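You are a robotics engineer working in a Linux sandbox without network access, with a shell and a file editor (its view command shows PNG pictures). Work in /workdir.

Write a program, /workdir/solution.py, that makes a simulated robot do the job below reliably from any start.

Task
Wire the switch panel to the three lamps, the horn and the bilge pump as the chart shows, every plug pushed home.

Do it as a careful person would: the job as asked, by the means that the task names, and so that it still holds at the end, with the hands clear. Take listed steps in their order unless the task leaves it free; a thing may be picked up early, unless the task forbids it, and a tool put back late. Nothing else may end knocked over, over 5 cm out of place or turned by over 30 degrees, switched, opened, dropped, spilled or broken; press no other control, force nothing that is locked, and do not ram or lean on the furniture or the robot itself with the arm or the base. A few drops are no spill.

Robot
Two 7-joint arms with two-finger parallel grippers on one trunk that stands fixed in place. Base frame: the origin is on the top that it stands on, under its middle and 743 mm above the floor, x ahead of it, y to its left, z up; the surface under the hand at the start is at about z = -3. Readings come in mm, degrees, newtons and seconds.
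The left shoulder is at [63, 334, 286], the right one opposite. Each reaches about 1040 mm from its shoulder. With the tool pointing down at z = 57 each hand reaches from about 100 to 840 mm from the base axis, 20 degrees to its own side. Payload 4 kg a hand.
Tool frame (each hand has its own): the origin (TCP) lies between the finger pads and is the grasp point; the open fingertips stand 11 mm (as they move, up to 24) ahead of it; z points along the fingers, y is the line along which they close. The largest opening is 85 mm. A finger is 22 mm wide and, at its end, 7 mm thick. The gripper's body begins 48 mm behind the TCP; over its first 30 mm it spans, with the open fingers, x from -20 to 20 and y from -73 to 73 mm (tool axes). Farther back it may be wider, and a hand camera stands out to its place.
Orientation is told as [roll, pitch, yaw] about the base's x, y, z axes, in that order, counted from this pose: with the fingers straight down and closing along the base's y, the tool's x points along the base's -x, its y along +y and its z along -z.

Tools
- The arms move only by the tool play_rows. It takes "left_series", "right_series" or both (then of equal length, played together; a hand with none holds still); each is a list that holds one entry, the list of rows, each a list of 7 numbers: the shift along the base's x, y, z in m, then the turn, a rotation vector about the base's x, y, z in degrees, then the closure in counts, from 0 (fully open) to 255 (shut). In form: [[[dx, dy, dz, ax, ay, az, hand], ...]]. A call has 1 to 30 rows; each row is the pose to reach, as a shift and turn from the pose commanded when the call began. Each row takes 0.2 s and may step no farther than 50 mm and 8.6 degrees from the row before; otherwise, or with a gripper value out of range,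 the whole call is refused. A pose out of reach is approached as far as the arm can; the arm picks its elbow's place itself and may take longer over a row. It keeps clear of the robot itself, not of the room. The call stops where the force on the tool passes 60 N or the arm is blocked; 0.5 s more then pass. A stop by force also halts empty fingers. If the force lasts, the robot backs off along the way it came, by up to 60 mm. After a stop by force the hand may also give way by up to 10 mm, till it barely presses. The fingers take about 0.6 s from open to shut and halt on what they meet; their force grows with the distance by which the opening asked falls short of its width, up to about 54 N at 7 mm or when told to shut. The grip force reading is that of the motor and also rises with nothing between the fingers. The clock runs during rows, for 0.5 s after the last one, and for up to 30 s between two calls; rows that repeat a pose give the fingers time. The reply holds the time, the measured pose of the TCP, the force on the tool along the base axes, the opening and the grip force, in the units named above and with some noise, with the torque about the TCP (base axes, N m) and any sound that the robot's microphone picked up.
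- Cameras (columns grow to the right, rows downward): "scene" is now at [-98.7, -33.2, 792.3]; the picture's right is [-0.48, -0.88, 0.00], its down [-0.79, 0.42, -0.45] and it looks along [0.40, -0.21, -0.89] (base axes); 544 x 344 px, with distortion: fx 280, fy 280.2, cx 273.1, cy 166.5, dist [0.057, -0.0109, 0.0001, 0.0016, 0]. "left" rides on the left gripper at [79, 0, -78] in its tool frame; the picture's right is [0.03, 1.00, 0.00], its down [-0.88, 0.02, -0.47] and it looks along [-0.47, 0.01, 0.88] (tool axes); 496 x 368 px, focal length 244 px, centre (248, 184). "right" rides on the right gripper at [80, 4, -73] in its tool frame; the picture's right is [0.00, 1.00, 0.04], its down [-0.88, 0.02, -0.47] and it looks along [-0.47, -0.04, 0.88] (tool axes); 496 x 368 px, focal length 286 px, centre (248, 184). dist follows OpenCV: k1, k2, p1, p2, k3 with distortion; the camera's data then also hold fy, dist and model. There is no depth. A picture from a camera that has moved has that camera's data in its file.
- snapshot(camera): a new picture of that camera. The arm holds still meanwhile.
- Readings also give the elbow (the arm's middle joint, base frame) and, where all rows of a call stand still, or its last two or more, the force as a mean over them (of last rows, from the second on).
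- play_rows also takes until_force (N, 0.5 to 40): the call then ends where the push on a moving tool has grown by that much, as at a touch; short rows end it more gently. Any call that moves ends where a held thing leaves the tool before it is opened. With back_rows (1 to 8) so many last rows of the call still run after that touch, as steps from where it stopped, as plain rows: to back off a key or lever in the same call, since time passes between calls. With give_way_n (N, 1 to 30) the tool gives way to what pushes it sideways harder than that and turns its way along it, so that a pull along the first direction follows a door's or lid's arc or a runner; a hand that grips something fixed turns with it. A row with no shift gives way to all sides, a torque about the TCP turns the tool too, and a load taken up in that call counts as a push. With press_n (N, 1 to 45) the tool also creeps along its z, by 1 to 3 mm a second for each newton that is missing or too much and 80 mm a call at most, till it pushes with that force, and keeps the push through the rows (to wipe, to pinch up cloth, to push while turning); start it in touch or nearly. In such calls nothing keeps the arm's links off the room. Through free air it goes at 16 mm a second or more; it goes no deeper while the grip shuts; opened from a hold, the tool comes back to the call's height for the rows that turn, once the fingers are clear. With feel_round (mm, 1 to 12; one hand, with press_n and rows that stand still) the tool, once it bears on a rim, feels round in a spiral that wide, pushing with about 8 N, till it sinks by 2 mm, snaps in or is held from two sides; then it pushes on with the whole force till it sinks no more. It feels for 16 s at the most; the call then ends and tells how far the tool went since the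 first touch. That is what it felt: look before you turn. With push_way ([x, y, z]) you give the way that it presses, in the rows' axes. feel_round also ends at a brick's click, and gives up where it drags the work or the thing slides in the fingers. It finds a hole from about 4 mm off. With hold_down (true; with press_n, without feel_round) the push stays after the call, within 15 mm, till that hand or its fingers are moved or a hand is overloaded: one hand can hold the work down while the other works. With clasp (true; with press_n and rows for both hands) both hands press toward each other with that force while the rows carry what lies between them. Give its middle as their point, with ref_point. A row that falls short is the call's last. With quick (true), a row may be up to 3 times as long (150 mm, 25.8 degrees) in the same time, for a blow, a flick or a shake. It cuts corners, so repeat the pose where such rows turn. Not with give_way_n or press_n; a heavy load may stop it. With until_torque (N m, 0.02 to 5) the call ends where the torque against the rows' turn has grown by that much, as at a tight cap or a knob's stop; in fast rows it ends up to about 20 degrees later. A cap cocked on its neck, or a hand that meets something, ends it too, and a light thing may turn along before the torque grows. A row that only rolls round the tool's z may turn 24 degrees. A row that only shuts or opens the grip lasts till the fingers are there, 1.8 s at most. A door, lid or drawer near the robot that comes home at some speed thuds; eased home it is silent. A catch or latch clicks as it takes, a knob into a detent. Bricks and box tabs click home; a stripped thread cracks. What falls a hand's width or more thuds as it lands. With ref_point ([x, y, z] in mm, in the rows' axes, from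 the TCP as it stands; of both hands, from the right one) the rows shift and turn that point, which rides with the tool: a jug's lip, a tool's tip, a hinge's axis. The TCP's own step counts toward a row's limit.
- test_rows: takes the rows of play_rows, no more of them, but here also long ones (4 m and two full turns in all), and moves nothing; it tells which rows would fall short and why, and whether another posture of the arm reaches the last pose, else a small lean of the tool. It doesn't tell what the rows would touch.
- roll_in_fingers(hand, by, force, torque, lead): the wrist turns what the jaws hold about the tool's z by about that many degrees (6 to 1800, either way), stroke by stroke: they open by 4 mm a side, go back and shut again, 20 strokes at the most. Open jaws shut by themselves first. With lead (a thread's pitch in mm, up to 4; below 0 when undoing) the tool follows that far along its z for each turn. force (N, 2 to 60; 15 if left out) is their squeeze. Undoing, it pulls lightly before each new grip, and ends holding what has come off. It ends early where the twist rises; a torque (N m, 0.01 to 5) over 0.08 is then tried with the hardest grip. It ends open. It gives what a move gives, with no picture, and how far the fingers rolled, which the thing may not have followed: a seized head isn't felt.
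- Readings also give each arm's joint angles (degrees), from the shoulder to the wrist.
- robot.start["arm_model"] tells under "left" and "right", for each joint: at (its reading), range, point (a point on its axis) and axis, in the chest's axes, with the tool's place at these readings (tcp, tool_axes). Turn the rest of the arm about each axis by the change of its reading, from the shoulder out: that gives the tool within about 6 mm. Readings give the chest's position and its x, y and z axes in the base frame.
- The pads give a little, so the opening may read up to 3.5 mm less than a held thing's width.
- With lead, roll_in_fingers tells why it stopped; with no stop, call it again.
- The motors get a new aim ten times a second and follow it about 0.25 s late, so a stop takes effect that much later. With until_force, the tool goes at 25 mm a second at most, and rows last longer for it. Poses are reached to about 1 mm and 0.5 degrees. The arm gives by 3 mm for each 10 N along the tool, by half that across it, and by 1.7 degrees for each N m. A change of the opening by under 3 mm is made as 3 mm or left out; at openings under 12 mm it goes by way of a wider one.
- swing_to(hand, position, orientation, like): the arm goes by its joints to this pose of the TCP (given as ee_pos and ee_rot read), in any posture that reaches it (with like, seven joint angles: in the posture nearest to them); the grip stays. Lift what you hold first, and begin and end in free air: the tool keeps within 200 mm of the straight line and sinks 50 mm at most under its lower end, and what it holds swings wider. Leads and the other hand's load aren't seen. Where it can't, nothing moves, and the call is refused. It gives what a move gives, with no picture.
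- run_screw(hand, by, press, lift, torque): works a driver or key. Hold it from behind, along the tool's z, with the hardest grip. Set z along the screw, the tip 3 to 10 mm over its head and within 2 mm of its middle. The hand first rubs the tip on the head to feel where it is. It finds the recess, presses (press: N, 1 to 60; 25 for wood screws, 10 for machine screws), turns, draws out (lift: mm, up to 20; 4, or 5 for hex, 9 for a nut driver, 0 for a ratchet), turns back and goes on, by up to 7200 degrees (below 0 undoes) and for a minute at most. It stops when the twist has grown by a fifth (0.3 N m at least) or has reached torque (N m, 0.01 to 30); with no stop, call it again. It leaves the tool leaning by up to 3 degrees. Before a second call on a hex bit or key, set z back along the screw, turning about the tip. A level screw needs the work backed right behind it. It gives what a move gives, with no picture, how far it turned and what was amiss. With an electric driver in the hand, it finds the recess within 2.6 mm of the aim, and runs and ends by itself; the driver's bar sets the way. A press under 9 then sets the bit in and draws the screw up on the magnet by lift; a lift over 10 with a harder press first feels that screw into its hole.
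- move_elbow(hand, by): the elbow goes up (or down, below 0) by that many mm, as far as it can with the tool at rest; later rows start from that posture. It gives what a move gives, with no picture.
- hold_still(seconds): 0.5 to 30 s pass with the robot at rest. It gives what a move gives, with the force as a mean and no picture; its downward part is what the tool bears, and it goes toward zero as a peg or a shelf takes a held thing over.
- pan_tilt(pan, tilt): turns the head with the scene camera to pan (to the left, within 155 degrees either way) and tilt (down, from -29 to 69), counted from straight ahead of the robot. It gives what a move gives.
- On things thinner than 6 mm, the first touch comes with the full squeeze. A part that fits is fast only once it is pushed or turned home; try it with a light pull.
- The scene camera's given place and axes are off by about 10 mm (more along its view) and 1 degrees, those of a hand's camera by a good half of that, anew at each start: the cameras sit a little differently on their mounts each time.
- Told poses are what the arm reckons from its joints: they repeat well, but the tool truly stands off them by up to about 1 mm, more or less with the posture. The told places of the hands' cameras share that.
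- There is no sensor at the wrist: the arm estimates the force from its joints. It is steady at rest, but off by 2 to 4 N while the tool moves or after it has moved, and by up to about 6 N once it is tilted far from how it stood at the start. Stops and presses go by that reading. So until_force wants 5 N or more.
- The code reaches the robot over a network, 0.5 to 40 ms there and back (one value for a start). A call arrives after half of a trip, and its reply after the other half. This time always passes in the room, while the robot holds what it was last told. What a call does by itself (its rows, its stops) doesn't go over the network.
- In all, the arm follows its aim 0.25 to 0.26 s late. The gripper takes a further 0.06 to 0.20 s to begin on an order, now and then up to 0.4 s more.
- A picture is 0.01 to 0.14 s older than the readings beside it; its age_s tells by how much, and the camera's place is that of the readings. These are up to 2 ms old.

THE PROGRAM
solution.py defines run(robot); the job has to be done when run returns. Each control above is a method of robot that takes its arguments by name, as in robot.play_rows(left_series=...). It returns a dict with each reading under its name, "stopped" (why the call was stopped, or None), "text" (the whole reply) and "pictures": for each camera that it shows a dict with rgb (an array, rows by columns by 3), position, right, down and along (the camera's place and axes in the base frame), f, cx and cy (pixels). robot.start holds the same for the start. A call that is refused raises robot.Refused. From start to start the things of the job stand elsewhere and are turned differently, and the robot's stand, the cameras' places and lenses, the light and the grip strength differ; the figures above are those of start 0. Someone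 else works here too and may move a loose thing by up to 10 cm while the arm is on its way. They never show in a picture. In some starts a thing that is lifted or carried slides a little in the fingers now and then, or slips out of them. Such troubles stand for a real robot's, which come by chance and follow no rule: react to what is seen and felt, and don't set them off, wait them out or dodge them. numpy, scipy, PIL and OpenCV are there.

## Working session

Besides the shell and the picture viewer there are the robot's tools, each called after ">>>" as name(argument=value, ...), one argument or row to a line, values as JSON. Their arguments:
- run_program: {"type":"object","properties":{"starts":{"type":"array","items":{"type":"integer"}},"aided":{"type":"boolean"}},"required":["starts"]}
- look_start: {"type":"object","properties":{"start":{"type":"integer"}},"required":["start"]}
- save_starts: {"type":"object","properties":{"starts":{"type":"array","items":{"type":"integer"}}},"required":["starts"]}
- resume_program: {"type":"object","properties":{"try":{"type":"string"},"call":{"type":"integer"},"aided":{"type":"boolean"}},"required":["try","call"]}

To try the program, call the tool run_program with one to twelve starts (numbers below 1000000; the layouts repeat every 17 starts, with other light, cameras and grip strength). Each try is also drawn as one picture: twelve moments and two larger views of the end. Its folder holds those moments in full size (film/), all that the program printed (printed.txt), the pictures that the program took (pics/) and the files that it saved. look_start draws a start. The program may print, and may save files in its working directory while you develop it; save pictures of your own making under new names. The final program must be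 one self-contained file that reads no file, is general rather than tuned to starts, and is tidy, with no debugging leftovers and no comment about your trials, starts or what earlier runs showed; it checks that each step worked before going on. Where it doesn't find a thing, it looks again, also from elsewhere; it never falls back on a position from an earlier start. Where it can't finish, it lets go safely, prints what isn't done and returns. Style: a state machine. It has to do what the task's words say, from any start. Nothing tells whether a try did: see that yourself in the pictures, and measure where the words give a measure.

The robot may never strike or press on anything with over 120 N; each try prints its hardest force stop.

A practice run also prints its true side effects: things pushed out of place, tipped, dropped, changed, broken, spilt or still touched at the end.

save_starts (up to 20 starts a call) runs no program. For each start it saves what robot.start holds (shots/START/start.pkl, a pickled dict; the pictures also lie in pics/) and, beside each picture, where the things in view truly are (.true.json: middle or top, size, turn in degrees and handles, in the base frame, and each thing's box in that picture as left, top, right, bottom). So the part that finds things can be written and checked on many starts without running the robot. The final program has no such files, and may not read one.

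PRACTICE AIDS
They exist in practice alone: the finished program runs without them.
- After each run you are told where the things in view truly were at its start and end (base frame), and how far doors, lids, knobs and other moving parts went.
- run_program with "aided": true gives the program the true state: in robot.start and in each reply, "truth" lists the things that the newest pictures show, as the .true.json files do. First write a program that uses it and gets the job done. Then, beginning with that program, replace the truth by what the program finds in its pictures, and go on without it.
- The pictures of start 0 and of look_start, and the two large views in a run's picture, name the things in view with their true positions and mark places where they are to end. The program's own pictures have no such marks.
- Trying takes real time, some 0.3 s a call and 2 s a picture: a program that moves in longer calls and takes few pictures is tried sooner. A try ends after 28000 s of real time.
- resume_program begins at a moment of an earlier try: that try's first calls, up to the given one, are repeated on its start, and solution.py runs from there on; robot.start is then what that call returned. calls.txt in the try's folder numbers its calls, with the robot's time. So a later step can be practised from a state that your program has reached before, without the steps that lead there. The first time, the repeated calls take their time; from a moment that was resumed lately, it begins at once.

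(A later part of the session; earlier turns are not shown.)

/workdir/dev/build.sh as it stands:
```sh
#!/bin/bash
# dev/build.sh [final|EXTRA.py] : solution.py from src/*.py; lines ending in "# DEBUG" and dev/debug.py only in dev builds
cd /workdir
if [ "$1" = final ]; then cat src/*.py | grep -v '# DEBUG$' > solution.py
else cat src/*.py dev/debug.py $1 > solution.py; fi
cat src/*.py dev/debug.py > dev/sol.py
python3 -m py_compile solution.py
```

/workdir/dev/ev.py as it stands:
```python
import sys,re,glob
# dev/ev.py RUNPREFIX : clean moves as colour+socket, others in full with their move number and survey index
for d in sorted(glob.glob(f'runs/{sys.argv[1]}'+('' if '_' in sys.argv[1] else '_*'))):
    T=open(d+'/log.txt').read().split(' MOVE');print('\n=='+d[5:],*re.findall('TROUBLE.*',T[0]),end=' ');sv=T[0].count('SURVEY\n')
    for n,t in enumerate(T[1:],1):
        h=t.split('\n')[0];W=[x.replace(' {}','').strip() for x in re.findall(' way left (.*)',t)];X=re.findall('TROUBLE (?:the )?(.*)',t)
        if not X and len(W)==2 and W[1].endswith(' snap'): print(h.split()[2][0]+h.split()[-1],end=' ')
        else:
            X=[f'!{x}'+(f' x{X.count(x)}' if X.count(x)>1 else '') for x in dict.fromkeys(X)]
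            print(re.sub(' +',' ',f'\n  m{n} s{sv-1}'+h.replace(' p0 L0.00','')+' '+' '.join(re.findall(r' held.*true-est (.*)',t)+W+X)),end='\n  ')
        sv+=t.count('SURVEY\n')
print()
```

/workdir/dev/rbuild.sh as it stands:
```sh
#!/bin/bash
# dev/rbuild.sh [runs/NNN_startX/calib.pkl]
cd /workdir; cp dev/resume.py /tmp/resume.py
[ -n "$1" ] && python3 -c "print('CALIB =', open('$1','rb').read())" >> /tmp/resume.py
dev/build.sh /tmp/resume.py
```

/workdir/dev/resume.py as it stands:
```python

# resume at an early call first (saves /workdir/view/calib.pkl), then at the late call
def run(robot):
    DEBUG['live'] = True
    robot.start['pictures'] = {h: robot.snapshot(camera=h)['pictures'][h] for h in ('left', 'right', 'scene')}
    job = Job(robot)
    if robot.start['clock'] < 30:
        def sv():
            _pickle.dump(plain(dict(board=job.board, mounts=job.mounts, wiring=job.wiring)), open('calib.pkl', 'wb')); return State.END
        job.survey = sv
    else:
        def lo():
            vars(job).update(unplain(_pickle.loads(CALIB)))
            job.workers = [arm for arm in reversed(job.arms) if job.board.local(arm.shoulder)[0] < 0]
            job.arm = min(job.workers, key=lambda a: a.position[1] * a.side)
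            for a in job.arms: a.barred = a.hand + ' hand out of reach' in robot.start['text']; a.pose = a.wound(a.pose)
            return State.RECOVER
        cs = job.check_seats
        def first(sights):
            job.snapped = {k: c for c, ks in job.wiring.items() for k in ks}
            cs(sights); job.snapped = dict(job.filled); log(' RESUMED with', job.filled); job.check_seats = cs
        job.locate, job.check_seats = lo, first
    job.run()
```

>>> resume_program(
  try="028_start330327",
  call=505,
)

```text
start 330327: the program crashed; ended at 879 s after 34 calls; force stops 0; side effects: none; picture: runs/034_start330327/film.png
truly, at the start (base frame, mm): red lead middle [217.0, 85.0, 3.0]; red plug middle [300.0, 69.0, 5.0], turned -107.0 degrees; red plug middle [323.0, 82.0, 6.0], turned -108.0 degrees; yellow lead middle [231.0, 151.0, 2.0]; yellow plug middle [301.0, 214.0, 5.0], turned -69.0 degrees; yellow plug middle [326.0, 198.0, 5.0], turned -47.0 degrees; white lead middle [270.0, -247.0, 0.0]; white plug middle [337.0, -158.0, 5.0], turned -52.0 degrees; white plug middle [377.0, -232.0, 5.0], turned -66.0 degrees; brown lead middle [233.0, -383.0, 0.0]; brown plug middle [319.0, -337.0, 5.0], turned -82.0 degrees; brown plug middle [337.0, -363.0, 5.0], turned -67.0 degrees; green lead middle [271.0, -64.0, 0.0]; green plug middle [373.0, -19.0, 5.0], turned -82.0 degrees; green plug middle [372.0, -103.0, 5.0], turned -95.0 degrees; wiring chart middle [653.0, -85.0, 141.0], turned -88.0 degrees
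truly, at the end (base frame, mm): red lead middle [121.0, 211.0, 2.0]; red plug middle [165.0, 135.0, 5.0], turned -157.0 degrees; red plug middle [219.0, 200.0, 5.0], turned -106.0 degrees; yellow lead middle [313.0, 29.0, 21.0]; yellow plug middle [395.0, 149.0, 35.0], turned -89.0 degrees; yellow plug middle [397.0, -89.0, 34.0], turned -90.0 degrees; white lead middle [305.0, -39.0, 15.0]; white plug middle [396.0, 59.0, 34.0], turned -89.0 degrees; white plug middle [397.0, -136.0, 34.0], turned -90.0 degrees; brown lead middle [302.0, -257.0, 15.0]; brown plug middle [398.0, -183.0, 34.0], turned -89.0 degrees; brown plug middle [399.0, -331.0, 34.0], turned -90.0 degrees; green lead middle [308.0, -329.0, 15.0]; green plug middle [398.0, -230.0, 34.0], turned -89.0 degrees; green plug middle [400.0, -426.0, 34.0], turned -90.0 degrees
Traceback (most recent call last):
  File "solution.py", line 1947, in run
    job.run()
    ~~~~~~~^^
  File "solution.py", line 1520, in run
    state = getattr(self, state.name.lower())()
  File "solution.py", line 1714, in survey
    log_move(self)  # DEBUG
    ~~~~~~~~^^^^^^
  File "solution.py", line 1914, in log_move
    def log_move(job): log(' MOVE', _M(job.board, job.move))
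                                    ~~^^^^^^^^^^^^^^^^^^^^^
  File "solution.py", line 1911, in _M
    + (str(m.socket) if m.place is None else _P(b, m.place)) + ' FETCH' * (g.on_cord and not m.dragged))
                                                               ~~~~~~~~~^~~~~~~~~~~~~~~~~~~~~~~~~~~~~~~
TypeError: can't multiply sequence by non-int of type 'numpy.bool'
```

```bash
cd /workdir && dev/rbuild.sh runs/033_start219221/calib.pkl
```

```text
(no output)
```

>>> resume_program(
  try="028_start219221",
  call=441,
)

```text
start 219221: the program crashed; ended at 764 s after 18 calls; force stops 0; side effects: none; picture: runs/035_start219221/film.png
truly, at the start (base frame, mm): red lead middle [201.0, -15.0, -2.0]; red plug middle [309.0, 15.0, 0.0], turned -95.0 degrees; red plug middle [289.0, -37.0, 0.0], turned -66.0 degrees; yellow lead middle [187.0, 167.0, -5.0]; yellow plug middle [291.0, 178.0, 0.0], turned -95.0 degrees; yellow plug middle [282.0, 114.0, 0.0], turned -104.0 degrees; white lead middle [209.0, -160.0, -5.0]; white plug middle [331.0, -176.0, 0.0], turned -108.0 degrees; white plug middle [257.0, -257.0, 0.0], turned -134.0 degrees; brown lead middle [167.0, -453.0, -5.0]; brown plug middle [193.0, -347.0, 0.0], turned -27.0 degrees; brown plug middle [235.0, -376.0, 0.0], turned -25.0 degrees; green lead middle [209.0, -47.0, -2.0]; green plug middle [298.0, -112.0, 0.0], turned -135.0 degrees; green plug middle [262.0, -120.0, 0.0], turned -158.0 degrees; wiring chart middle [639.0, -163.0, 153.0], turned -101.0 degrees
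truly, at the end (base frame, mm): red lead middle [334.0, 60.0, 20.0]; red plug middle [433.0, 182.0, 30.0], turned -98.0 degrees; red plug middle [379.0, -86.0, 30.0], turned -103.0 degrees; yellow lead middle [187.0, 167.0, -5.0]; yellow plug middle [291.0, 178.0, 0.0], turned -95.0 degrees; yellow plug middle [282.0, 114.0, 0.0], turned -104.0 degrees; white lead middle [78.0, -122.0, -5.0]; white plug middle [185.0, -137.0, 0.0], turned -115.0 degrees; white plug middle [144.0, -216.0, 0.0], turned -134.0 degrees; brown lead middle [239.0, -285.0, 11.0]; brown plug middle [350.0, -233.0, 29.0], turned -101.0 degrees; brown plug middle [321.0, -376.0, 30.0], turned -101.0 degrees; green lead middle [264.0, -475.0, 17.0]; green plug middle [302.0, -469.0, 30.0], turned -101.0 degrees; green plug middle [194.0, -415.0, 0.0], turned -15.0 degrees; wiring chart middle [639.0, -163.0, 153.0], turned -101.0 degrees
Traceback (most recent call last):
  File "solution.py", line 1947, in run
    job.run()
    ~~~~~~~^^
  File "solution.py", line 1520, in run
    state = getattr(self, state.name.lower())()
  File "solution.py", line 1714, in survey
    log_move(self)  # DEBUG
    ~~~~~~~~^^^^^^
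  File "solution.py", line 1914, in log_move
    def log_move(job): log(' MOVE', _M(job.board, job.move))
                                    ~~^^^^^^^^^^^^^^^^^^^^^
  File "solution.py", line 1911, in _M
    + (str(m.socket) if m.place is None else _P(b, m.place)) + ' FETCH' * (g.on_cord and not m.dragged))
                                                               ~~~~~~~~~^~~~~~~~~~~~~~~~~~~~~~~~~~~~~~~
TypeError: can't multiply sequence by non-int of type 'numpy.bool'
```

```bash
cd /workdir && python3 dev/ev.py 034 | grep -v '^ *$'; python3 dev/ev.py 035 | grep -v '^ *$'; grep RESUMED runs/03[45]*/log.txt
```

```text
==034_start330327 
 m1 s0 9.0 r r(-327,278,2 h16) w7 a0 g18 r0 p0 c0.8 -> r(-259,338,2 h16) FETCH 
==035_start219221 
runs/034_start330327/log.txt: RESUMED with {1: 'yellow', 6: 'yellow', 2: 'white', 7: 'white', 3: 'brown', 8: 'brown', 4: 'green', 9: 'green'}
runs/035_start219221/log.txt: RESUMED with {0: 'red', 5: 'red', 3: 'brown', 8: 'brown', 9: 'green'}
```

```bash
cd /workdir && sed -i "s/' FETCH' \* (g.on_cord/' FETCH' * bool(g.on_cord/" dev/debug.py && dev/rbuild.sh runs/033_start219221/calib.pkl
```

```text
(no output)
```

>>> resume_program(
  try="028_start219221",
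  call=441,
)

```text
start 219221: the program ran to its end; ended at 1028 s after 189 calls; force stops 0; side effects: none; picture: runs/036_start219221/film.png
truly, at the start (base frame, mm): red lead middle [201.0, -15.0, -2.0]; red plug middle [309.0, 15.0, 0.0], turned -95.0 degrees; red plug middle [289.0, -37.0, 0.0], turned -66.0 degrees; yellow lead middle [187.0, 167.0, -5.0]; yellow plug middle [291.0, 178.0, 0.0], turned -95.0 degrees; yellow plug middle [282.0, 114.0, 0.0], turned -104.0 degrees; white lead middle [209.0, -160.0, -5.0]; white plug middle [331.0, -176.0, 0.0], turned -108.0 degrees; white plug middle [257.0, -257.0, 0.0], turned -134.0 degrees; brown lead middle [167.0, -453.0, -5.0]; brown plug middle [193.0, -347.0, 0.0], turned -27.0 degrees; brown plug middle [235.0, -376.0, 0.0], turned -25.0 degrees; green lead middle [209.0, -47.0, -2.0]; green plug middle [298.0, -112.0, 0.0], turned -135.0 degrees; green plug middle [262.0, -120.0, 0.0], turned -158.0 degrees; wiring chart middle [639.0, -163.0, 153.0], turned -101.0 degrees
truly, at the end (base frame, mm): red lead middle [335.0, 61.0, 17.0]; red plug middle [433.0, 182.0, 30.0], turned -98.0 degrees; red plug middle [379.0, -86.0, 30.0], turned -104.0 degrees; yellow lead middle [310.0, -4.0, 12.0]; yellow plug middle [416.0, 95.0, 30.0], turned -101.0 degrees; yellow plug middle [369.0, -135.0, 30.0], turned -102.0 degrees; white lead middle [288.0, -72.0, 11.0]; white plug middle [398.0, 7.0, 30.0], turned -101.0 degrees; white plug middle [359.0, -185.0, 30.0], turned -101.0 degrees; brown lead middle [239.0, -285.0, 11.0]; brown plug middle [350.0, -233.0, 29.0], turned -101.0 degrees; brown plug middle [321.0, -375.0, 29.0], turned -102.0 degrees; green lead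 middle [297.0, -414.0, 29.0]; green plug middle [302.0, -469.0, 30.0], turned -102.0 degrees; green plug middle [339.0, -282.0, 30.0], turned -101.0 degrees
All five leads are wired.
```

```bash
cd /workdir && dev/rbuild.sh runs/032_start330327/calib.pkl
```

```text
(no output)
```

>>> resume_program(
  try="028_start330327",
  call=505,
)

```text
start 330327: the program ran to its end; ended at 1004 s after 109 calls; force stops 0; side effects: none; picture: runs/037_start330327/film.png
truly, at the start (base frame, mm): red lead middle [217.0, 85.0, 3.0]; red plug middle [300.0, 69.0, 5.0], turned -107.0 degrees; red plug middle [323.0, 82.0, 6.0], turned -108.0 degrees; yellow lead middle [231.0, 151.0, 2.0]; yellow plug middle [301.0, 214.0, 5.0], turned -69.0 degrees; yellow plug middle [326.0, 198.0, 5.0], turned -47.0 degrees; white lead middle [270.0, -247.0, 0.0]; white plug middle [337.0, -158.0, 5.0], turned -52.0 degrees; white plug middle [377.0, -232.0, 5.0], turned -66.0 degrees; brown lead middle [233.0, -383.0, 0.0]; brown plug middle [319.0, -337.0, 5.0], turned -82.0 degrees; brown plug middle [337.0, -363.0, 5.0], turned -67.0 degrees; green lead middle [271.0, -64.0, 0.0]; green plug middle [373.0, -19.0, 5.0], turned -82.0 degrees; green plug middle [372.0, -103.0, 5.0], turned -95.0 degrees; wiring chart middle [653.0, -85.0, 141.0], turned -88.0 degrees
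truly, at the end (base frame, mm): red lead middle [331.0, 95.0, 36.0]; red plug middle [396.0, -42.0, 34.0], turned -90.0 degrees; red plug middle [394.0, 239.0, 35.0], turned -90.0 degrees; yellow lead middle [312.0, 27.0, 19.0]; yellow plug middle [394.0, 148.0, 34.0], turned -87.0 degrees; yellow plug middle [397.0, -89.0, 34.0], turned -90.0 degrees; white lead middle [306.0, -39.0, 15.0]; white plug middle [396.0, 59.0, 34.0], turned -89.0 degrees; white plug middle [397.0, -136.0, 34.0], turned -90.0 degrees; brown lead middle [302.0, -257.0, 15.0]; brown plug middle [398.0, -183.0, 34.0], turned -89.0 degrees; brown plug middle [399.0, -331.0, 34.0], turned -90.0 degrees; green lead middle [308.0, -329.0, 15.0]; green plug middle [398.0, -230.0, 34.0], turned -89.0 degrees; green plug middle [400.0, -426.0, 34.0], turned -90.0 degrees
All five leads are wired.
```

```bash
cd /workdir && python3 dev/ev.py 036 | grep -v '^ *$'; python3 dev/ev.py 037 | grep -v '^ *$'
```

```text
==036_start219221 g4 y1 y6 w7 w2 
==037_start330327 
 m1 s0 8.9 r r(-327,278,2 h16) w7 a0 g21 r0 p0 c0.7 -> r(-259,338,2 h16) FETCH 
  r0 r5 
```

```bash
cd /workdir && python3 - <<'EOF'
import cv2,glob,numpy as np
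I=[]
for r in ('108134','42505'):
    F=sorted(glob.glob(f'runs/028_start{r}/pics/*.png'))[-4:]
    I.append(np.hstack([cv2.resize(cv2.imread(f),None,fx=.75,fy=.75,interpolation=cv2.INTER_AREA)[:200] for f in F]))
cv2.imwrite('view/sv.png',np.vstack(I))
EOF
```

```text
(no output)
```

View /workdir/view/sv.png

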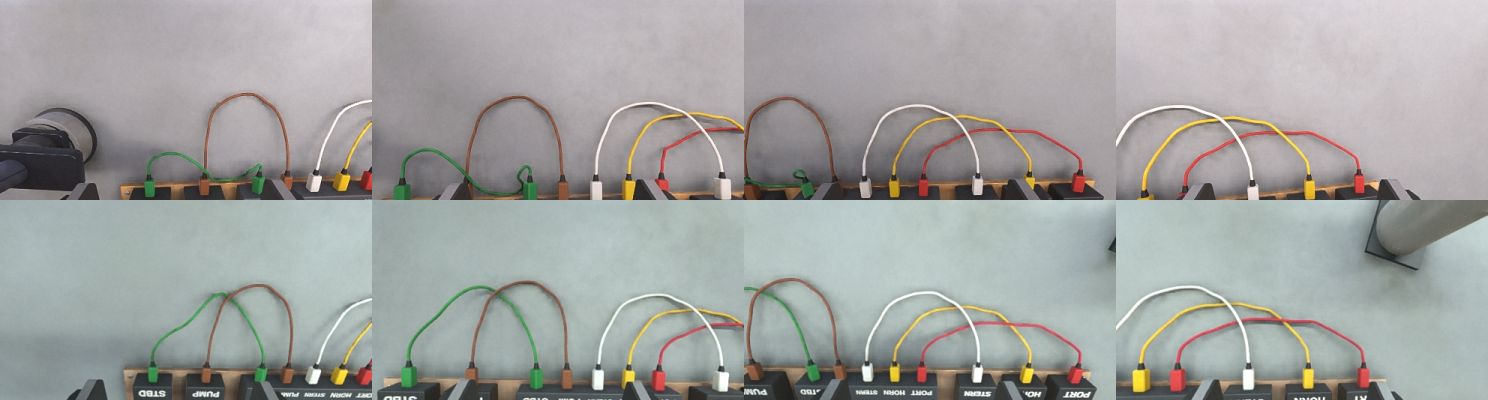

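```bash
cd /workdir && dev/build.sh && mkdir -p old/v9 && cp -r src solution.py old/v9/
```

```text
(no output)
```

>>> run_program(
  starts=[68017,68040,68065,68070,68089,69802,69825,69850,69856,69881,69900,69920],
)

```text
start 68017: the program ran to its end; ended at 1087 s after 667 calls; force stops 0; side effects: none; picture: runs/038_start68017/film.png
truly, at the start (base frame, mm): red lead middle [217.0, 85.0, 3.0]; red plug middle [300.0, 69.0, 5.0], turned -107.0 degrees; red plug middle [322.0, 82.0, 6.0], turned -107.0 degrees; yellow lead middle [231.0, 151.0, 2.0]; yellow plug middle [301.0, 214.0, 5.0], turned -69.0 degrees; yellow plug middle [326.0, 199.0, 5.0], turned -47.0 degrees; white lead middle [270.0, -247.0, 0.0]; white plug middle [337.0, -158.0, 5.0], turned -51.0 degrees; white plug middle [377.0, -232.0, 5.0], turned -66.0 degrees; brown lead middle [219.0, -388.0, 0.0]; brown plug middle [292.0, -360.0, 5.0], turned -95.0 degrees; brown plug middle [333.0, -364.0, 5.0], turned -69.0 degrees; green lead middle [271.0, -64.0, 0.0]; green plug middle [373.0, -19.0, 5.0], turned -82.0 degrees; green plug middle [372.0, -103.0, 5.0], turned -95.0 degrees; wiring chart middle [653.0, -85.0, 141.0], turned -88.0 degrees
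truly, at the end (base frame, mm): red lead middle [332.0, 95.0, 19.0]; red plug middle [394.0, -41.0, 33.0], turned -92.0 degrees; red plug middle [393.0, 238.0, 32.0], turned -88.0 degrees; yellow lead middle [313.0, 29.0, 18.0]; yellow plug middle [395.0, 149.0, 34.0], turned -89.0 degrees; yellow plug middle [397.0, -89.0, 34.0], turned -91.0 degrees; white lead middle [305.0, -39.0, 16.0]; white plug middle [395.0, 58.0, 33.0], turned -88.0 degrees; white plug middle [397.0, -136.0, 34.0], turned -90.0 degrees; brown lead middle [301.0, -258.0, 15.0]; brown plug middle [397.0, -184.0, 33.0], turned -89.0 degrees; brown plug middle [399.0, -331.0, 34.0], turned -90.0 degrees; green lead middle [330.0, -322.0, 22.0]; green plug middle [397.0, -230.0, 34.0], turned -90.0 degrees; green plug middle [400.0, -426.0, 34.0], turned -90.0 degrees
All five leads are wired.

start 68040: the program ran to its end; ended at 723 s after 469 calls; force stops 0; side effects: none; picture: runs/038_start68040/film.png
truly, at the start (base frame, mm): red lead middle [199.0, -15.0, -2.0]; red plug middle [305.0, 15.0, 0.0], turned -97.0 degrees; red plug middle [287.0, -37.0, 0.0], turned -65.0 degrees; yellow lead middle [187.0, 167.0, -5.0]; yellow plug middle [290.0, 177.0, 0.0], turned -95.0 degrees; yellow plug middle [283.0, 113.0, 0.0], turned -105.0 degrees; white lead middle [211.0, -161.0, -5.0]; white plug middle [339.0, -170.0, 0.0], turned -100.0 degrees; white plug middle [256.0, -255.0, 0.0], turned -133.0 degrees; brown lead middle [167.0, -453.0, -5.0]; brown plug middle [193.0, -347.0, 0.0], turned -26.0 degrees; brown plug middle [234.0, -376.0, 0.0], turned -26.0 degrees; green lead middle [208.0, -47.0, -2.0]; green plug middle [298.0, -112.0, 0.0], turned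 -134.0 degrees; green plug middle [260.0, -118.0, 0.0], turned -158.0 degrees; wiring chart middle [639.0, -163.0, 153.0], turned -101.0 degrees
truly, at the end (base frame, mm): red lead middle [338.0, 58.0, 15.0]; red plug middle [433.0, 182.0, 30.0], turned -99.0 degrees; red plug middle [379.0, -87.0, 30.0], turned -100.0 degrees; yellow lead middle [311.0, -4.0, 11.0]; yellow plug middle [416.0, 95.0, 30.0], turned -101.0 degrees; yellow plug middle [369.0, -135.0, 30.0], turned -102.0 degrees; white lead middle [289.0, -72.0, 10.0]; white plug middle [398.0, 7.0, 30.0], turned -101.0 degrees; white plug middle [359.0, -184.0, 30.0], turned -102.0 degrees; brown lead middle [239.0, -285.0, 12.0]; brown plug middle [350.0, -233.0, 30.0], turned -101.0 degrees; brown plug middle [320.0, -375.0, 30.0], turned -102.0 degrees; green lead middle [228.0, -356.0, 17.0]; green plug middle [339.0, -282.0, 31.0], turned -102.0 degrees; green plug middle [302.0, -469.0, 29.0], turned -102.0 degrees
All five leads are wired.

start 68065: the program ran to its end; ended at 1166 s after 817 calls; force stops 0; side effects: none; picture: runs/038_start68065/film.png
truly, at the start (base frame, mm): red lead middle [514.0, 113.0, -1.0]; red plug middle [593.0, 58.0, 1.0], turned -144.0 degrees; red plug middle [568.0, 27.0, 3.0], turned -156.0 degrees; yellow lead middle [781.0, 231.0, -3.0]; yellow plug middle [742.0, 142.0, 1.0], turned 134.0 degrees; yellow plug middle [683.0, 169.0, 1.0], turned 134.0 degrees; white lead middle [297.0, 83.0, -2.0]; white plug middle [395.0, 33.0, 1.0], turned -131.0 degrees; white plug middle [347.0, -12.0, 1.0], turned -128.0 degrees; brown lead middle [210.0, 82.0, -3.0]; brown plug middle [255.0, -11.0, 1.0], turned -170.0 degrees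; brown plug middle [195.0, -27.0, 1.0], turned -178.0 degrees; green lead middle [458.0, 85.0, -2.0]; green plug middle [504.0, -11.0, 1.0], turned -152.0 degrees; green plug middle [435.0, -19.0, 1.0], turned 178.0 degrees; wiring chart middle [551.0, -272.0, 155.0], turned -174.0 degrees
truly, at the end (base frame, mm): red lead middle [667.0, 54.0, 16.0]; red plug middle [815.0, 1.0, 31.0], turned -171.0 degrees; red plug middle [540.0, -26.0, 31.0], turned -171.0 degrees; yellow lead middle [601.0, 65.0, 16.0]; yellow plug middle [726.0, -8.0, 31.0], turned -174.0 degrees; yellow plug middle [493.0, -31.0, 31.0], turned -176.0 degrees; white lead middle [517.0, 59.0, 13.0]; white plug middle [636.0, -17.0, 31.0], turned -174.0 degrees; white plug middle [442.0, -36.0, 31.0], turned -174.0 degrees; brown lead middle [309.0, 48.0, 11.0]; brown plug middle [393.0, -41.0, 31.0], turned -174.0 degrees; brown plug middle [249.0, -56.0, 31.0], turned -175.0 degrees; green lead middle [243.0, 12.0, 20.0]; green plug middle [343.0, -46.0, 31.0], turned -174.0 degrees; green plug middle [154.0, -65.0, 31.0], turned -174.0 degrees; wiring chart middle [551.0, -272.0, 155.0], turned -174.0 degrees
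All five leads are wired.

start 68070: the program ran to its end; ended at 727 s after 454 calls; force stops 0; side effects: none; picture: runs/038_start68070/film.png
truly, at the start (base frame, mm): red lead middle [727.0, 117.0, -6.0]; red plug middle [719.0, 10.0, -2.0], turned 148.0 degrees; red plug middle [680.0, 39.0, -2.0], turned 139.0 degrees; yellow lead middle [824.0, 286.0, -6.0]; yellow plug middle [825.0, 171.0, -2.0], turned 167.0 degrees; yellow plug middle [738.0, 218.0, -2.0], turned 144.0 degrees; white lead middle [294.0, 75.0, -6.0]; white plug middle [396.0, 69.0, -2.0], turned -110.0 degrees; white plug middle [360.0, -27.0, -2.0], turned -127.0 degrees; brown lead middle [179.0, 122.0, -6.0]; brown plug middle [230.0, 22.0, -2.0], turned -165.0 degrees; brown plug middle [140.0, 18.0, -2.0], turned 176.0 degrees; green lead middle [517.0, 134.0, -6.0]; green plug middle [625.0, 70.0, -2.0], turned -135.0 degrees; green plug middle [491.0, 16.0, -2.0], turned -177.0 degrees; wiring chart middle [577.0, -254.0, 132.0], turned -170.0 degrees
truly, at the end (base frame, mm): red lead middle [716.0, 68.0, 14.0]; red plug middle [863.0, 15.0, 27.0], turned -173.0 degrees; red plug middle [586.0, -16.0, 27.0], turned -174.0 degrees; yellow lead middle [646.0, 75.0, 14.0]; yellow plug middle [774.0, 5.0, 27.0], turned -173.0 degrees; yellow plug middle [539.0, -22.0, 27.0], turned -174.0 degrees; white lead middle [582.0, 75.0, 9.0]; white plug middle [684.0, -5.0, 27.0], turned -173.0 degrees; white plug middle [491.0, -27.0, 27.0], turned -175.0 degrees; brown lead middle [360.0, 55.0, 9.0]; brown plug middle [443.0, -33.0, 27.0], turned -173.0 degrees; brown plug middle [297.0, -49.0, 27.0], turned -174.0 degrees; green lead middle [289.0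, 43.0, 12.0]; green plug middle [395.0, -38.0, 28.0], turned -173.0 degrees; green plug middle [203.0, -60.0, 27.0], turned -174.0 degrees; wiring chart middle [577.0, -254.0, 132.0], turned -170.0 degrees
All five leads are wired.

start 68089: the program ran to its end; ended at 781 s after 471 calls; force stops 0; side effects: none; picture: runs/038_start68089/film.png
truly, at the start (base frame, mm): red lead middle [645.0, 227.0, -4.0]; red plug middle [720.0, 143.0, 0.0], turned -165.0 degrees; red plug middle [584.0, 111.0, 0.0], turned 165.0 degrees; yellow lead middle [752.0, 263.0, -4.0]; yellow plug middle [804.0, 191.0, 0.0], turned -159.0 degrees; yellow plug middle [759.0, 144.0, 0.0], turned -170.0 degrees; white lead middle [339.0, 106.0, -4.0]; white plug middle [404.0, 4.0, 0.0], turned -157.0 degrees; white plug middle [331.0, 14.0, 0.0], turned -158.0 degrees; brown lead middle [211.0, 114.0, -4.0]; brown plug middle [250.0, 8.0, 0.0], turned -171.0 degrees; brown plug middle [195.0, 18.0, 0.0], turned -170.0 degrees; green lead middle [413.0, 193.0, -4.0]; green plug middle [511.0, 125.0, 0.0], turned -139.0 degrees; green plug middle [453.0, 114.0, 0.0], turned -124.0 degrees; wiring chart middle [605.0, -220.0, 142.0], turned -167.0 degrees
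truly, at the end (base frame, mm): red lead middle [693.0, 129.0, 15.0]; red plug middle [846.0, 96.0, 28.0], turned -162.0 degrees; red plug middle [575.0, 26.0, 29.0], turned -167.0 degrees; yellow lead middle [623.0, 125.0, 11.0]; yellow plug middle [759.0, 75.0, 28.0], turned -163.0 degrees; yellow plug middle [530.0, 14.0, 29.0], turned -167.0 degrees; white lead middle [557.0, 116.0, 10.0]; white plug middle [672.0, 51.0, 29.0], turned -165.0 degrees; white plug middle [484.0, 4.0, 29.0], turned -167.0 degrees; brown lead middle [343.0, 65.0, 10.0]; brown plug middle [438.0, -10.0, 29.0], turned -165.0 degrees; brown plug middle [295.0, -47.0, 29.0], turned -166.0 degrees; green lead middle [275.0, 43.0, 14.0]; green plug middle [393.0, -22.0, 29.0], turned -165.0 degrees; green plug middle [203.0, -71.0, 29.0], turned -166.0 degrees; wiring chart middle [605.0, -220.0, 142.0], turned -167.0 degrees
All five leads are wired.

start 69802: the program ran to its end; ended at 1216 s after 755 calls; force stops 0; side effects: none; picture: runs/038_start69802/film.png
truly, at the start (base frame, mm): red lead middle [217.0, 85.0, 3.0]; red plug middle [300.0, 68.0, 5.0], turned -108.0 degrees; red plug middle [323.0, 82.0, 6.0], turned -108.0 degrees; yellow lead middle [231.0, 151.0, 2.0]; yellow plug middle [301.0, 214.0, 5.0], turned -69.0 degrees; yellow plug middle [326.0, 198.0, 5.0], turned -47.0 degrees; white lead middle [270.0, -247.0, 0.0]; white plug middle [337.0, -158.0, 5.0], turned -51.0 degrees; white plug middle [377.0, -232.0, 5.0], turned -66.0 degrees; brown lead middle [233.0, -383.0, 0.0]; brown plug middle [317.0, -338.0, 5.0], turned -83.0 degrees; brown plug middle [338.0, -363.0, 5.0], turned -67.0 degrees; green lead middle [271.0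, -64.0, 0.0]; green plug middle [373.0, -19.0, 5.0], turned -82.0 degrees; green plug middle [372.0, -103.0, 5.0], turned -95.0 degrees; wiring chart middle [653.0, -86.0, 141.0], turned -88.0 degrees
truly, at the end (base frame, mm): red lead middle [330.0, 92.0, 38.0]; red plug middle [396.0, -42.0, 34.0], turned 10.0 degrees; red plug middle [394.0, 239.0, 35.0], turned -89.0 degrees; yellow lead middle [312.0, 29.0, 20.0]; yellow plug middle [395.0, 148.0, 34.0], turned -89.0 degrees; yellow plug middle [397.0, -89.0, 34.0], turned -90.0 degrees; white lead middle [305.0, -40.0, 15.0]; white plug middle [395.0, 58.0, 33.0], turned -88.0 degrees; white plug middle [397.0, -136.0, 34.0], turned -90.0 degrees; brown lead middle [301.0, -258.0, 16.0]; brown plug middle [397.0, -184.0, 33.0], turned -88.0 degrees; brown plug middle [398.0, -331.0, 34.0], turned -91.0 degrees; green lead middle [308.0, -328.0, 15.0]; green plug middle [398.0, -231.0, 34.0], turned -89.0 degrees; green plug middle [399.0, -426.0, 34.0], turned -91.0 degrees
All five leads are wired.

start 69825: the program ran to its end; ended at 979 s after 584 calls; force stops 1, the hardest at 108 N; side effects: none; picture: runs/038_start69825/film.png
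truly, at the start (base frame, mm): red lead middle [200.0, -15.0, -2.0]; red plug middle [307.0, 15.0, 0.0], turned -96.0 degrees; red plug middle [289.0, -37.0, 0.0], turned -65.0 degrees; yellow lead middle [187.0, 167.0, -5.0]; yellow plug middle [292.0, 178.0, 0.0], turned -95.0 degrees; yellow plug middle [283.0, 114.0, 0.0], turned -104.0 degrees; white lead middle [209.0, -160.0, -5.0]; white plug middle [333.0, -172.0, 0.0], turned -105.0 degrees; white plug middle [257.0, -257.0, 0.0], turned -134.0 degrees; brown plug middle [193.0, -347.0, 0.0], turned -27.0 degrees; brown plug middle [235.0, -376.0, 0.0], turned -25.0 degrees; green lead middle [209.0, -46.0, -2.0]; green plug middle [297.0, -112.0, 0.0], turned -135.0 degrees; green plug middle [261.0, -118.0, 0.0], turned -158.0 degrees; wiring chart middle [639.0, -163.0, 153.0], turned -101.0 degrees
truly, at the end (base frame, mm): red lead middle [337.0, 62.0, 13.0]; red plug middle [434.0, 183.0, 30.0], turned -100.0 degrees; red plug middle [379.0, -86.0, 29.0], turned -104.0 degrees; yellow lead middle [310.0, -5.0, 11.0]; yellow plug middle [416.0, 94.0, 30.0], turned -100.0 degrees; yellow plug middle [369.0, -135.0, 30.0], turned -103.0 degrees; white lead middle [287.0, -73.0, 10.0]; white plug middle [396.0, 6.0, 29.0], turned -99.0 degrees; white plug middle [359.0, -184.0, 30.0], turned -102.0 degrees; brown lead middle [239.0, -284.0, 8.0]; brown plug middle [349.0, -234.0, 29.0], turned -101.0 degrees; brown plug middle [320.0, -375.0, 29.0], turned -103.0 degrees; green lead middle [260.0, -376.0, 17.0]; green plug middle [339.0, -282.0, 31.0], turned -101.0 degrees; green plug middle [302.0, -469.0, 29.0], turned -101.0 degrees
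All five leads are wired.

start 69850: the program ran to its end; ended at 763 s after 496 calls; force stops 0; side effects: none; picture: runs/038_start69850/film.png
truly, at the start (base frame, mm): red lead middle [514.0, 113.0, -1.0]; red plug middle [594.0, 58.0, 1.0], turned -144.0 degrees; red plug middle [568.0, 28.0, 3.0], turned -155.0 degrees; yellow lead middle [781.0, 230.0, -3.0]; yellow plug middle [741.0, 141.0, 1.0], turned 135.0 degrees; yellow plug middle [683.0, 169.0, 1.0], turned 134.0 degrees; white lead middle [297.0, 83.0, -2.0]; white plug middle [395.0, 33.0, 1.0], turned -131.0 degrees; white plug middle [347.0, -11.0, 1.0], turned -128.0 degrees; brown lead middle [210.0, 82.0, -3.0]; brown plug middle [255.0, -11.0, 1.0], turned -171.0 degrees; brown plug middle [195.0, -27.0, 1.0], turned -179.0 degrees; green lead middle [459.0, 86.0, -2.0]; green plug middle [503.0, -9.0, 1.0], turned -152.0 degrees; green plug middle [440.0, -18.0, 1.0], turned -180.0 degrees; wiring chart middle [551.0, -272.0, 155.0], turned -174.0 degrees
truly, at the end (base frame, mm): red lead middle [668.0, 55.0, 20.0]; red plug middle [815.0, 1.0, 31.0], turned -173.0 degrees; red plug middle [541.0, -26.0, 31.0], turned -173.0 degrees; yellow lead middle [601.0, 66.0, 18.0]; yellow plug middle [726.0, -8.0, 31.0], turned -174.0 degrees; yellow plug middle [493.0, -31.0, 31.0], turned -176.0 degrees; white lead middle [516.0, 60.0, 14.0]; white plug middle [636.0, -16.0, 31.0], turned -172.0 degrees; white plug middle [442.0, -36.0, 31.0], turned -174.0 degrees; brown lead middle [310.0, 48.0, 11.0]; brown plug middle [393.0, -41.0, 31.0], turned -174.0 degrees; brown plug middle [248.0, -56.0, 31.0], turned -174.0 degrees; green lead middle [242.0,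 13.0, 16.0]; green plug middle [343.0, -46.0, 31.0], turned -174.0 degrees; green plug middle [154.0, -65.0, 31.0], turned -174.0 degrees; wiring chart middle [551.0, -272.0, 155.0], turned -174.0 degrees
All five leads are wired.

start 69856: the program ran to its end; ended at 797 s after 484 calls; force stops 0; side effects: none; picture: runs/038_start69856/film.png
truly, at the start (base frame, mm): red lead middle [139.0, 136.0, -5.0]; red plug middle [264.0, 147.0, 0.0], turned -96.0 degrees; red plug middle [184.0, 22.0, 0.0], turned -141.0 degrees; yellow lead middle [273.0, 64.0, -5.0]; yellow plug middle [353.0, 147.0, 0.0], turned -51.0 degrees; yellow plug middle [370.0, 77.0, 0.0], turned -60.0 degrees; white lead middle [161.0, -171.0, -5.0]; white plug middle [272.0, -131.0, 0.0], turned -84.0 degrees; white plug middle [256.0, -215.0, 0.0], turned -85.0 degrees; brown lead middle [266.0, -317.0, -4.0]; brown plug middle [334.0, -238.0, 0.0], turned -62.0 degrees; brown plug middle [382.0, -309.0, 0.0], turned -86.0 degrees; green lead middle [263.0, 18.0, -2.0]; green plug middle [370.0, 8.0, 0.0], turned -103.0 degrees; green plug middle [352.0, -29.0, 0.0], turned -100.0 degrees; wiring chart middle [638.0, -38.0, 146.0], turned -85.0 degrees
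truly, at the end (base frame, mm): red lead middle [304.0, 146.0, 17.0]; red plug middle [370.0, 287.0, 30.0], turned -87.0 degrees; red plug middle [383.0, 12.0, 30.0], turned -88.0 degrees; yellow lead middle [297.0, 76.0, 10.0]; yellow plug middle [374.0, 197.0, 30.0], turned -86.0 degrees; yellow plug middle [385.0, -38.0, 30.0], turned -88.0 degrees; white lead middle [290.0, 8.0, 13.0]; white plug middle [379.0, 107.0, 30.0], turned -87.0 degrees; white plug middle [387.0, -87.0, 30.0], turned -87.0 degrees; brown lead middle [296.0, -218.0, 12.0]; brown plug middle [390.0, -137.0, 29.0], turned -86.0 degrees; brown plug middle [397.0, -282.0, 29.0], turned -88.0 degrees; green lead middle [304.0, -285.0, 11.0]; green plug middle [393.0, -186.0, 30.0], turned -87.0 degrees; green plug middle [401.0, -377.0, 29.0], turned -88.0 degrees
All five leads are wired.

start 69881: the program ran to its end; ended at 885 s after 522 calls; force stops 0; side effects: none; picture: runs/038_start69881/film.png
truly, at the start (base frame, mm): red lead middle [204.0, 127.0, -4.0]; red plug middle [243.0, 216.0, 1.0], turned -45.0 degrees; red plug middle [282.0, 200.0, 1.0], turned -21.0 degrees; yellow lead middle [250.0, 368.0, -4.0]; yellow plug middle [345.0, 368.0, 1.0], turned -115.0 degrees; yellow plug middle [348.0, 312.0, 1.0], turned -103.0 degrees; white lead middle [196.0, -56.0, -2.0]; white plug middle [289.0, -14.0, 1.0], turned -93.0 degrees; white plug middle [307.0, -98.0, 1.0], turned -94.0 degrees; brown lead middle [124.0, -206.0, -4.0]; brown plug middle [212.0, -172.0, 1.0], turned -85.0 degrees; brown plug middle [233.0, -198.0, 1.0], turned -76.0 degrees; green lead middle [255.0, 19.0, -4.0]; green plug middle [377.0, -4.0, 1.0], turned -110.0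 degrees; green plug middle [303.0, -69.0, 1.0], turned -124.0 degrees; wiring chart middle [647.0, 35.0, 143.0], turned -91.0 degrees
truly, at the end (base frame, mm): red lead middle [338.0, 272.0, 16.0]; red plug middle [415.0, 407.0, 30.0], turned -93.0 degrees; red plug middle [398.0, 128.0, 30.0], turned -95.0 degrees; yellow lead middle [320.0, 203.0, 14.0]; yellow plug middle [410.0, 317.0, 30.0], turned -93.0 degrees; yellow plug middle [396.0, 80.0, 30.0], turned -94.0 degrees; white lead middle [307.0, 135.0, 12.0]; white plug middle [404.0, 227.0, 30.0], turned -92.0 degrees; white plug middle [393.0, 33.0, 29.0], turned -94.0 degrees; brown lead middle [288.0, -83.0, 11.0]; brown plug middle [389.0, -15.0, 29.0], turned -92.0 degrees; brown plug middle [380.0, -162.0, 29.0], turned -94.0 degrees; green lead middle [289.0, -153.0, 15.0]; green plug middle [387.0, -62.0, 30.0], turned -93.0 degrees; green plug middle [376.0, -256.0, 30.0], turned -94.0 degrees
All five leads are wired.

start 69900: the program ran to its end; ended at 883 s after 539 calls; force stops 0; side effects: none; picture: runs/038_start69900/film.png
truly, at the start (base frame, mm): red lead middle [207.0, 40.0, 0.0]; red plug middle [238.0, 147.0, 4.0], turned -45.0 degrees; red plug middle [342.0, 32.0, 4.0], turned -90.0 degrees; yellow lead middle [186.0, 215.0, 0.0]; yellow plug middle [273.0, 282.0, 4.0], turned -75.0 degrees; yellow plug middle [295.0, 147.0, 4.0], turned -117.0 degrees; white lead middle [259.0, -162.0, 0.0]; white plug middle [366.0, -177.0, 4.0], turned -111.0 degrees; white plug middle [334.0, -239.0, 4.0], turned -124.0 degrees; brown lead middle [255.0, -386.0, 0.0]; brown plug middle [317.0, -305.0, 4.0], turned -67.0 degrees; brown plug middle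 [382.0, -400.0, 4.0], turned -84.0 degrees; green lead middle [235.0, -64.0, 0.0]; green plug middle [325.0, -52.0, 4.0], turned -113.0 degrees; green plug middle [343.0, -96.0, 4.0], turned -89.0 degrees; wiring chart middle [638.0, -8.0, 148.0], turned -86.0 degrees
truly, at the end (base frame, mm): red lead middle [302.0, 141.0, 20.0]; red plug middle [363.0, 284.0, 33.0], turned -86.0 degrees; red plug middle [379.0, 4.0, 33.0], turned -89.0 degrees; yellow lead middle [291.0, 70.0, 20.0]; yellow plug middle [368.0, 194.0, 33.0], turned -86.0 degrees; yellow plug middle [381.0, -43.0, 32.0], turned -88.0 degrees; white lead middle [288.0, 3.0, 15.0]; white plug middle [373.0, 104.0, 33.0], turned -86.0 degrees; white plug middle [384.0, -90.0, 33.0], turned -87.0 degrees; brown lead middle [295.0, -217.0, 15.0]; brown plug middle [387.0, -137.0, 33.0], turned -86.0 degrees; brown plug middle [395.0, -285.0, 33.0], turned -87.0 degrees; green lead middle [327.0, -279.0, 22.0]; green plug middle [390.0, -184.0, 33.0], turned -87.0 degrees; green plug middle [401.0, -380.0, 33.0], turned -87.0 degrees
All five leads are wired.

start 69920: the program ran to its end; ended at 879 s after 542 calls; force stops 0; side effects: none; picture: runs/038_start69920/film.png
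truly, at the start (base frame, mm): red lead middle [198.0, 123.0, -4.0]; red plug middle [300.0, 146.0, -1.0], turned -91.0 degrees; red plug middle [298.0, 102.0, -1.0], turned -88.0 degrees; yellow lead middle [248.0, 268.0, -5.0]; yellow plug middle [360.0, 264.0, -1.0], turned -110.0 degrees; yellow plug middle [328.0, 205.0, -1.0], turned -107.0 degrees; white lead middle [163.0, -163.0, -5.0]; white plug middle [264.0, -148.0, -1.0], turned -103.0 degrees; white plug middle [259.0, -187.0, -1.0], turned -102.0 degrees; brown lead middle [203.0, -231.0, -3.0]; brown plug middle [308.0, -255.0, -1.0], turned -116.0 degrees; brown plug middle [282.0, -293.0, -1.0], turned -110.0 degrees; green lead middle [220.0, 57.0, -5.0]; green plug middle [346.0, 74.0, -1.0], turned -107.0 degrees; green plug middle [270.0, -50.0, -1.0], turned -144.0 degrees; wiring chart middle [624.0, -26.0, 139.0], turned -101.0 degrees
truly, at the end (base frame, mm): red lead middle [336.0, 193.0, 18.0]; red plug middle [427.0, 320.0, 28.0], turned -98.0 degrees; red plug middle [384.0, 44.0, 28.0], turned -100.0 degrees; yellow lead middle [314.0, 126.0, 10.0]; yellow plug middle [413.0, 231.0, 28.0], turned -98.0 degrees; yellow plug middle [378.0, -3.0, 28.0], turned -99.0 degrees; white lead middle [296.0, 56.0, 9.0]; white plug middle [400.0, 142.0, 28.0], turned -98.0 degrees; white plug middle [370.0, -50.0, 29.0], turned -99.0 degrees; brown lead middle [256.0, -156.0, 10.0]; brown plug middle [363.0, -98.0, 28.0], turned -97.0 degrees; brown plug middle [341.0, -243.0, 28.0], turned -99.0 degrees; green lead middle [251.0, -233.0, 12.0]; green plug middle [356.0, -144.0, 29.0], turned -99.0 degrees; green plug middle [327.0, -336.0, 29.0], turned -100.0 degrees
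All five leads are wired.
```

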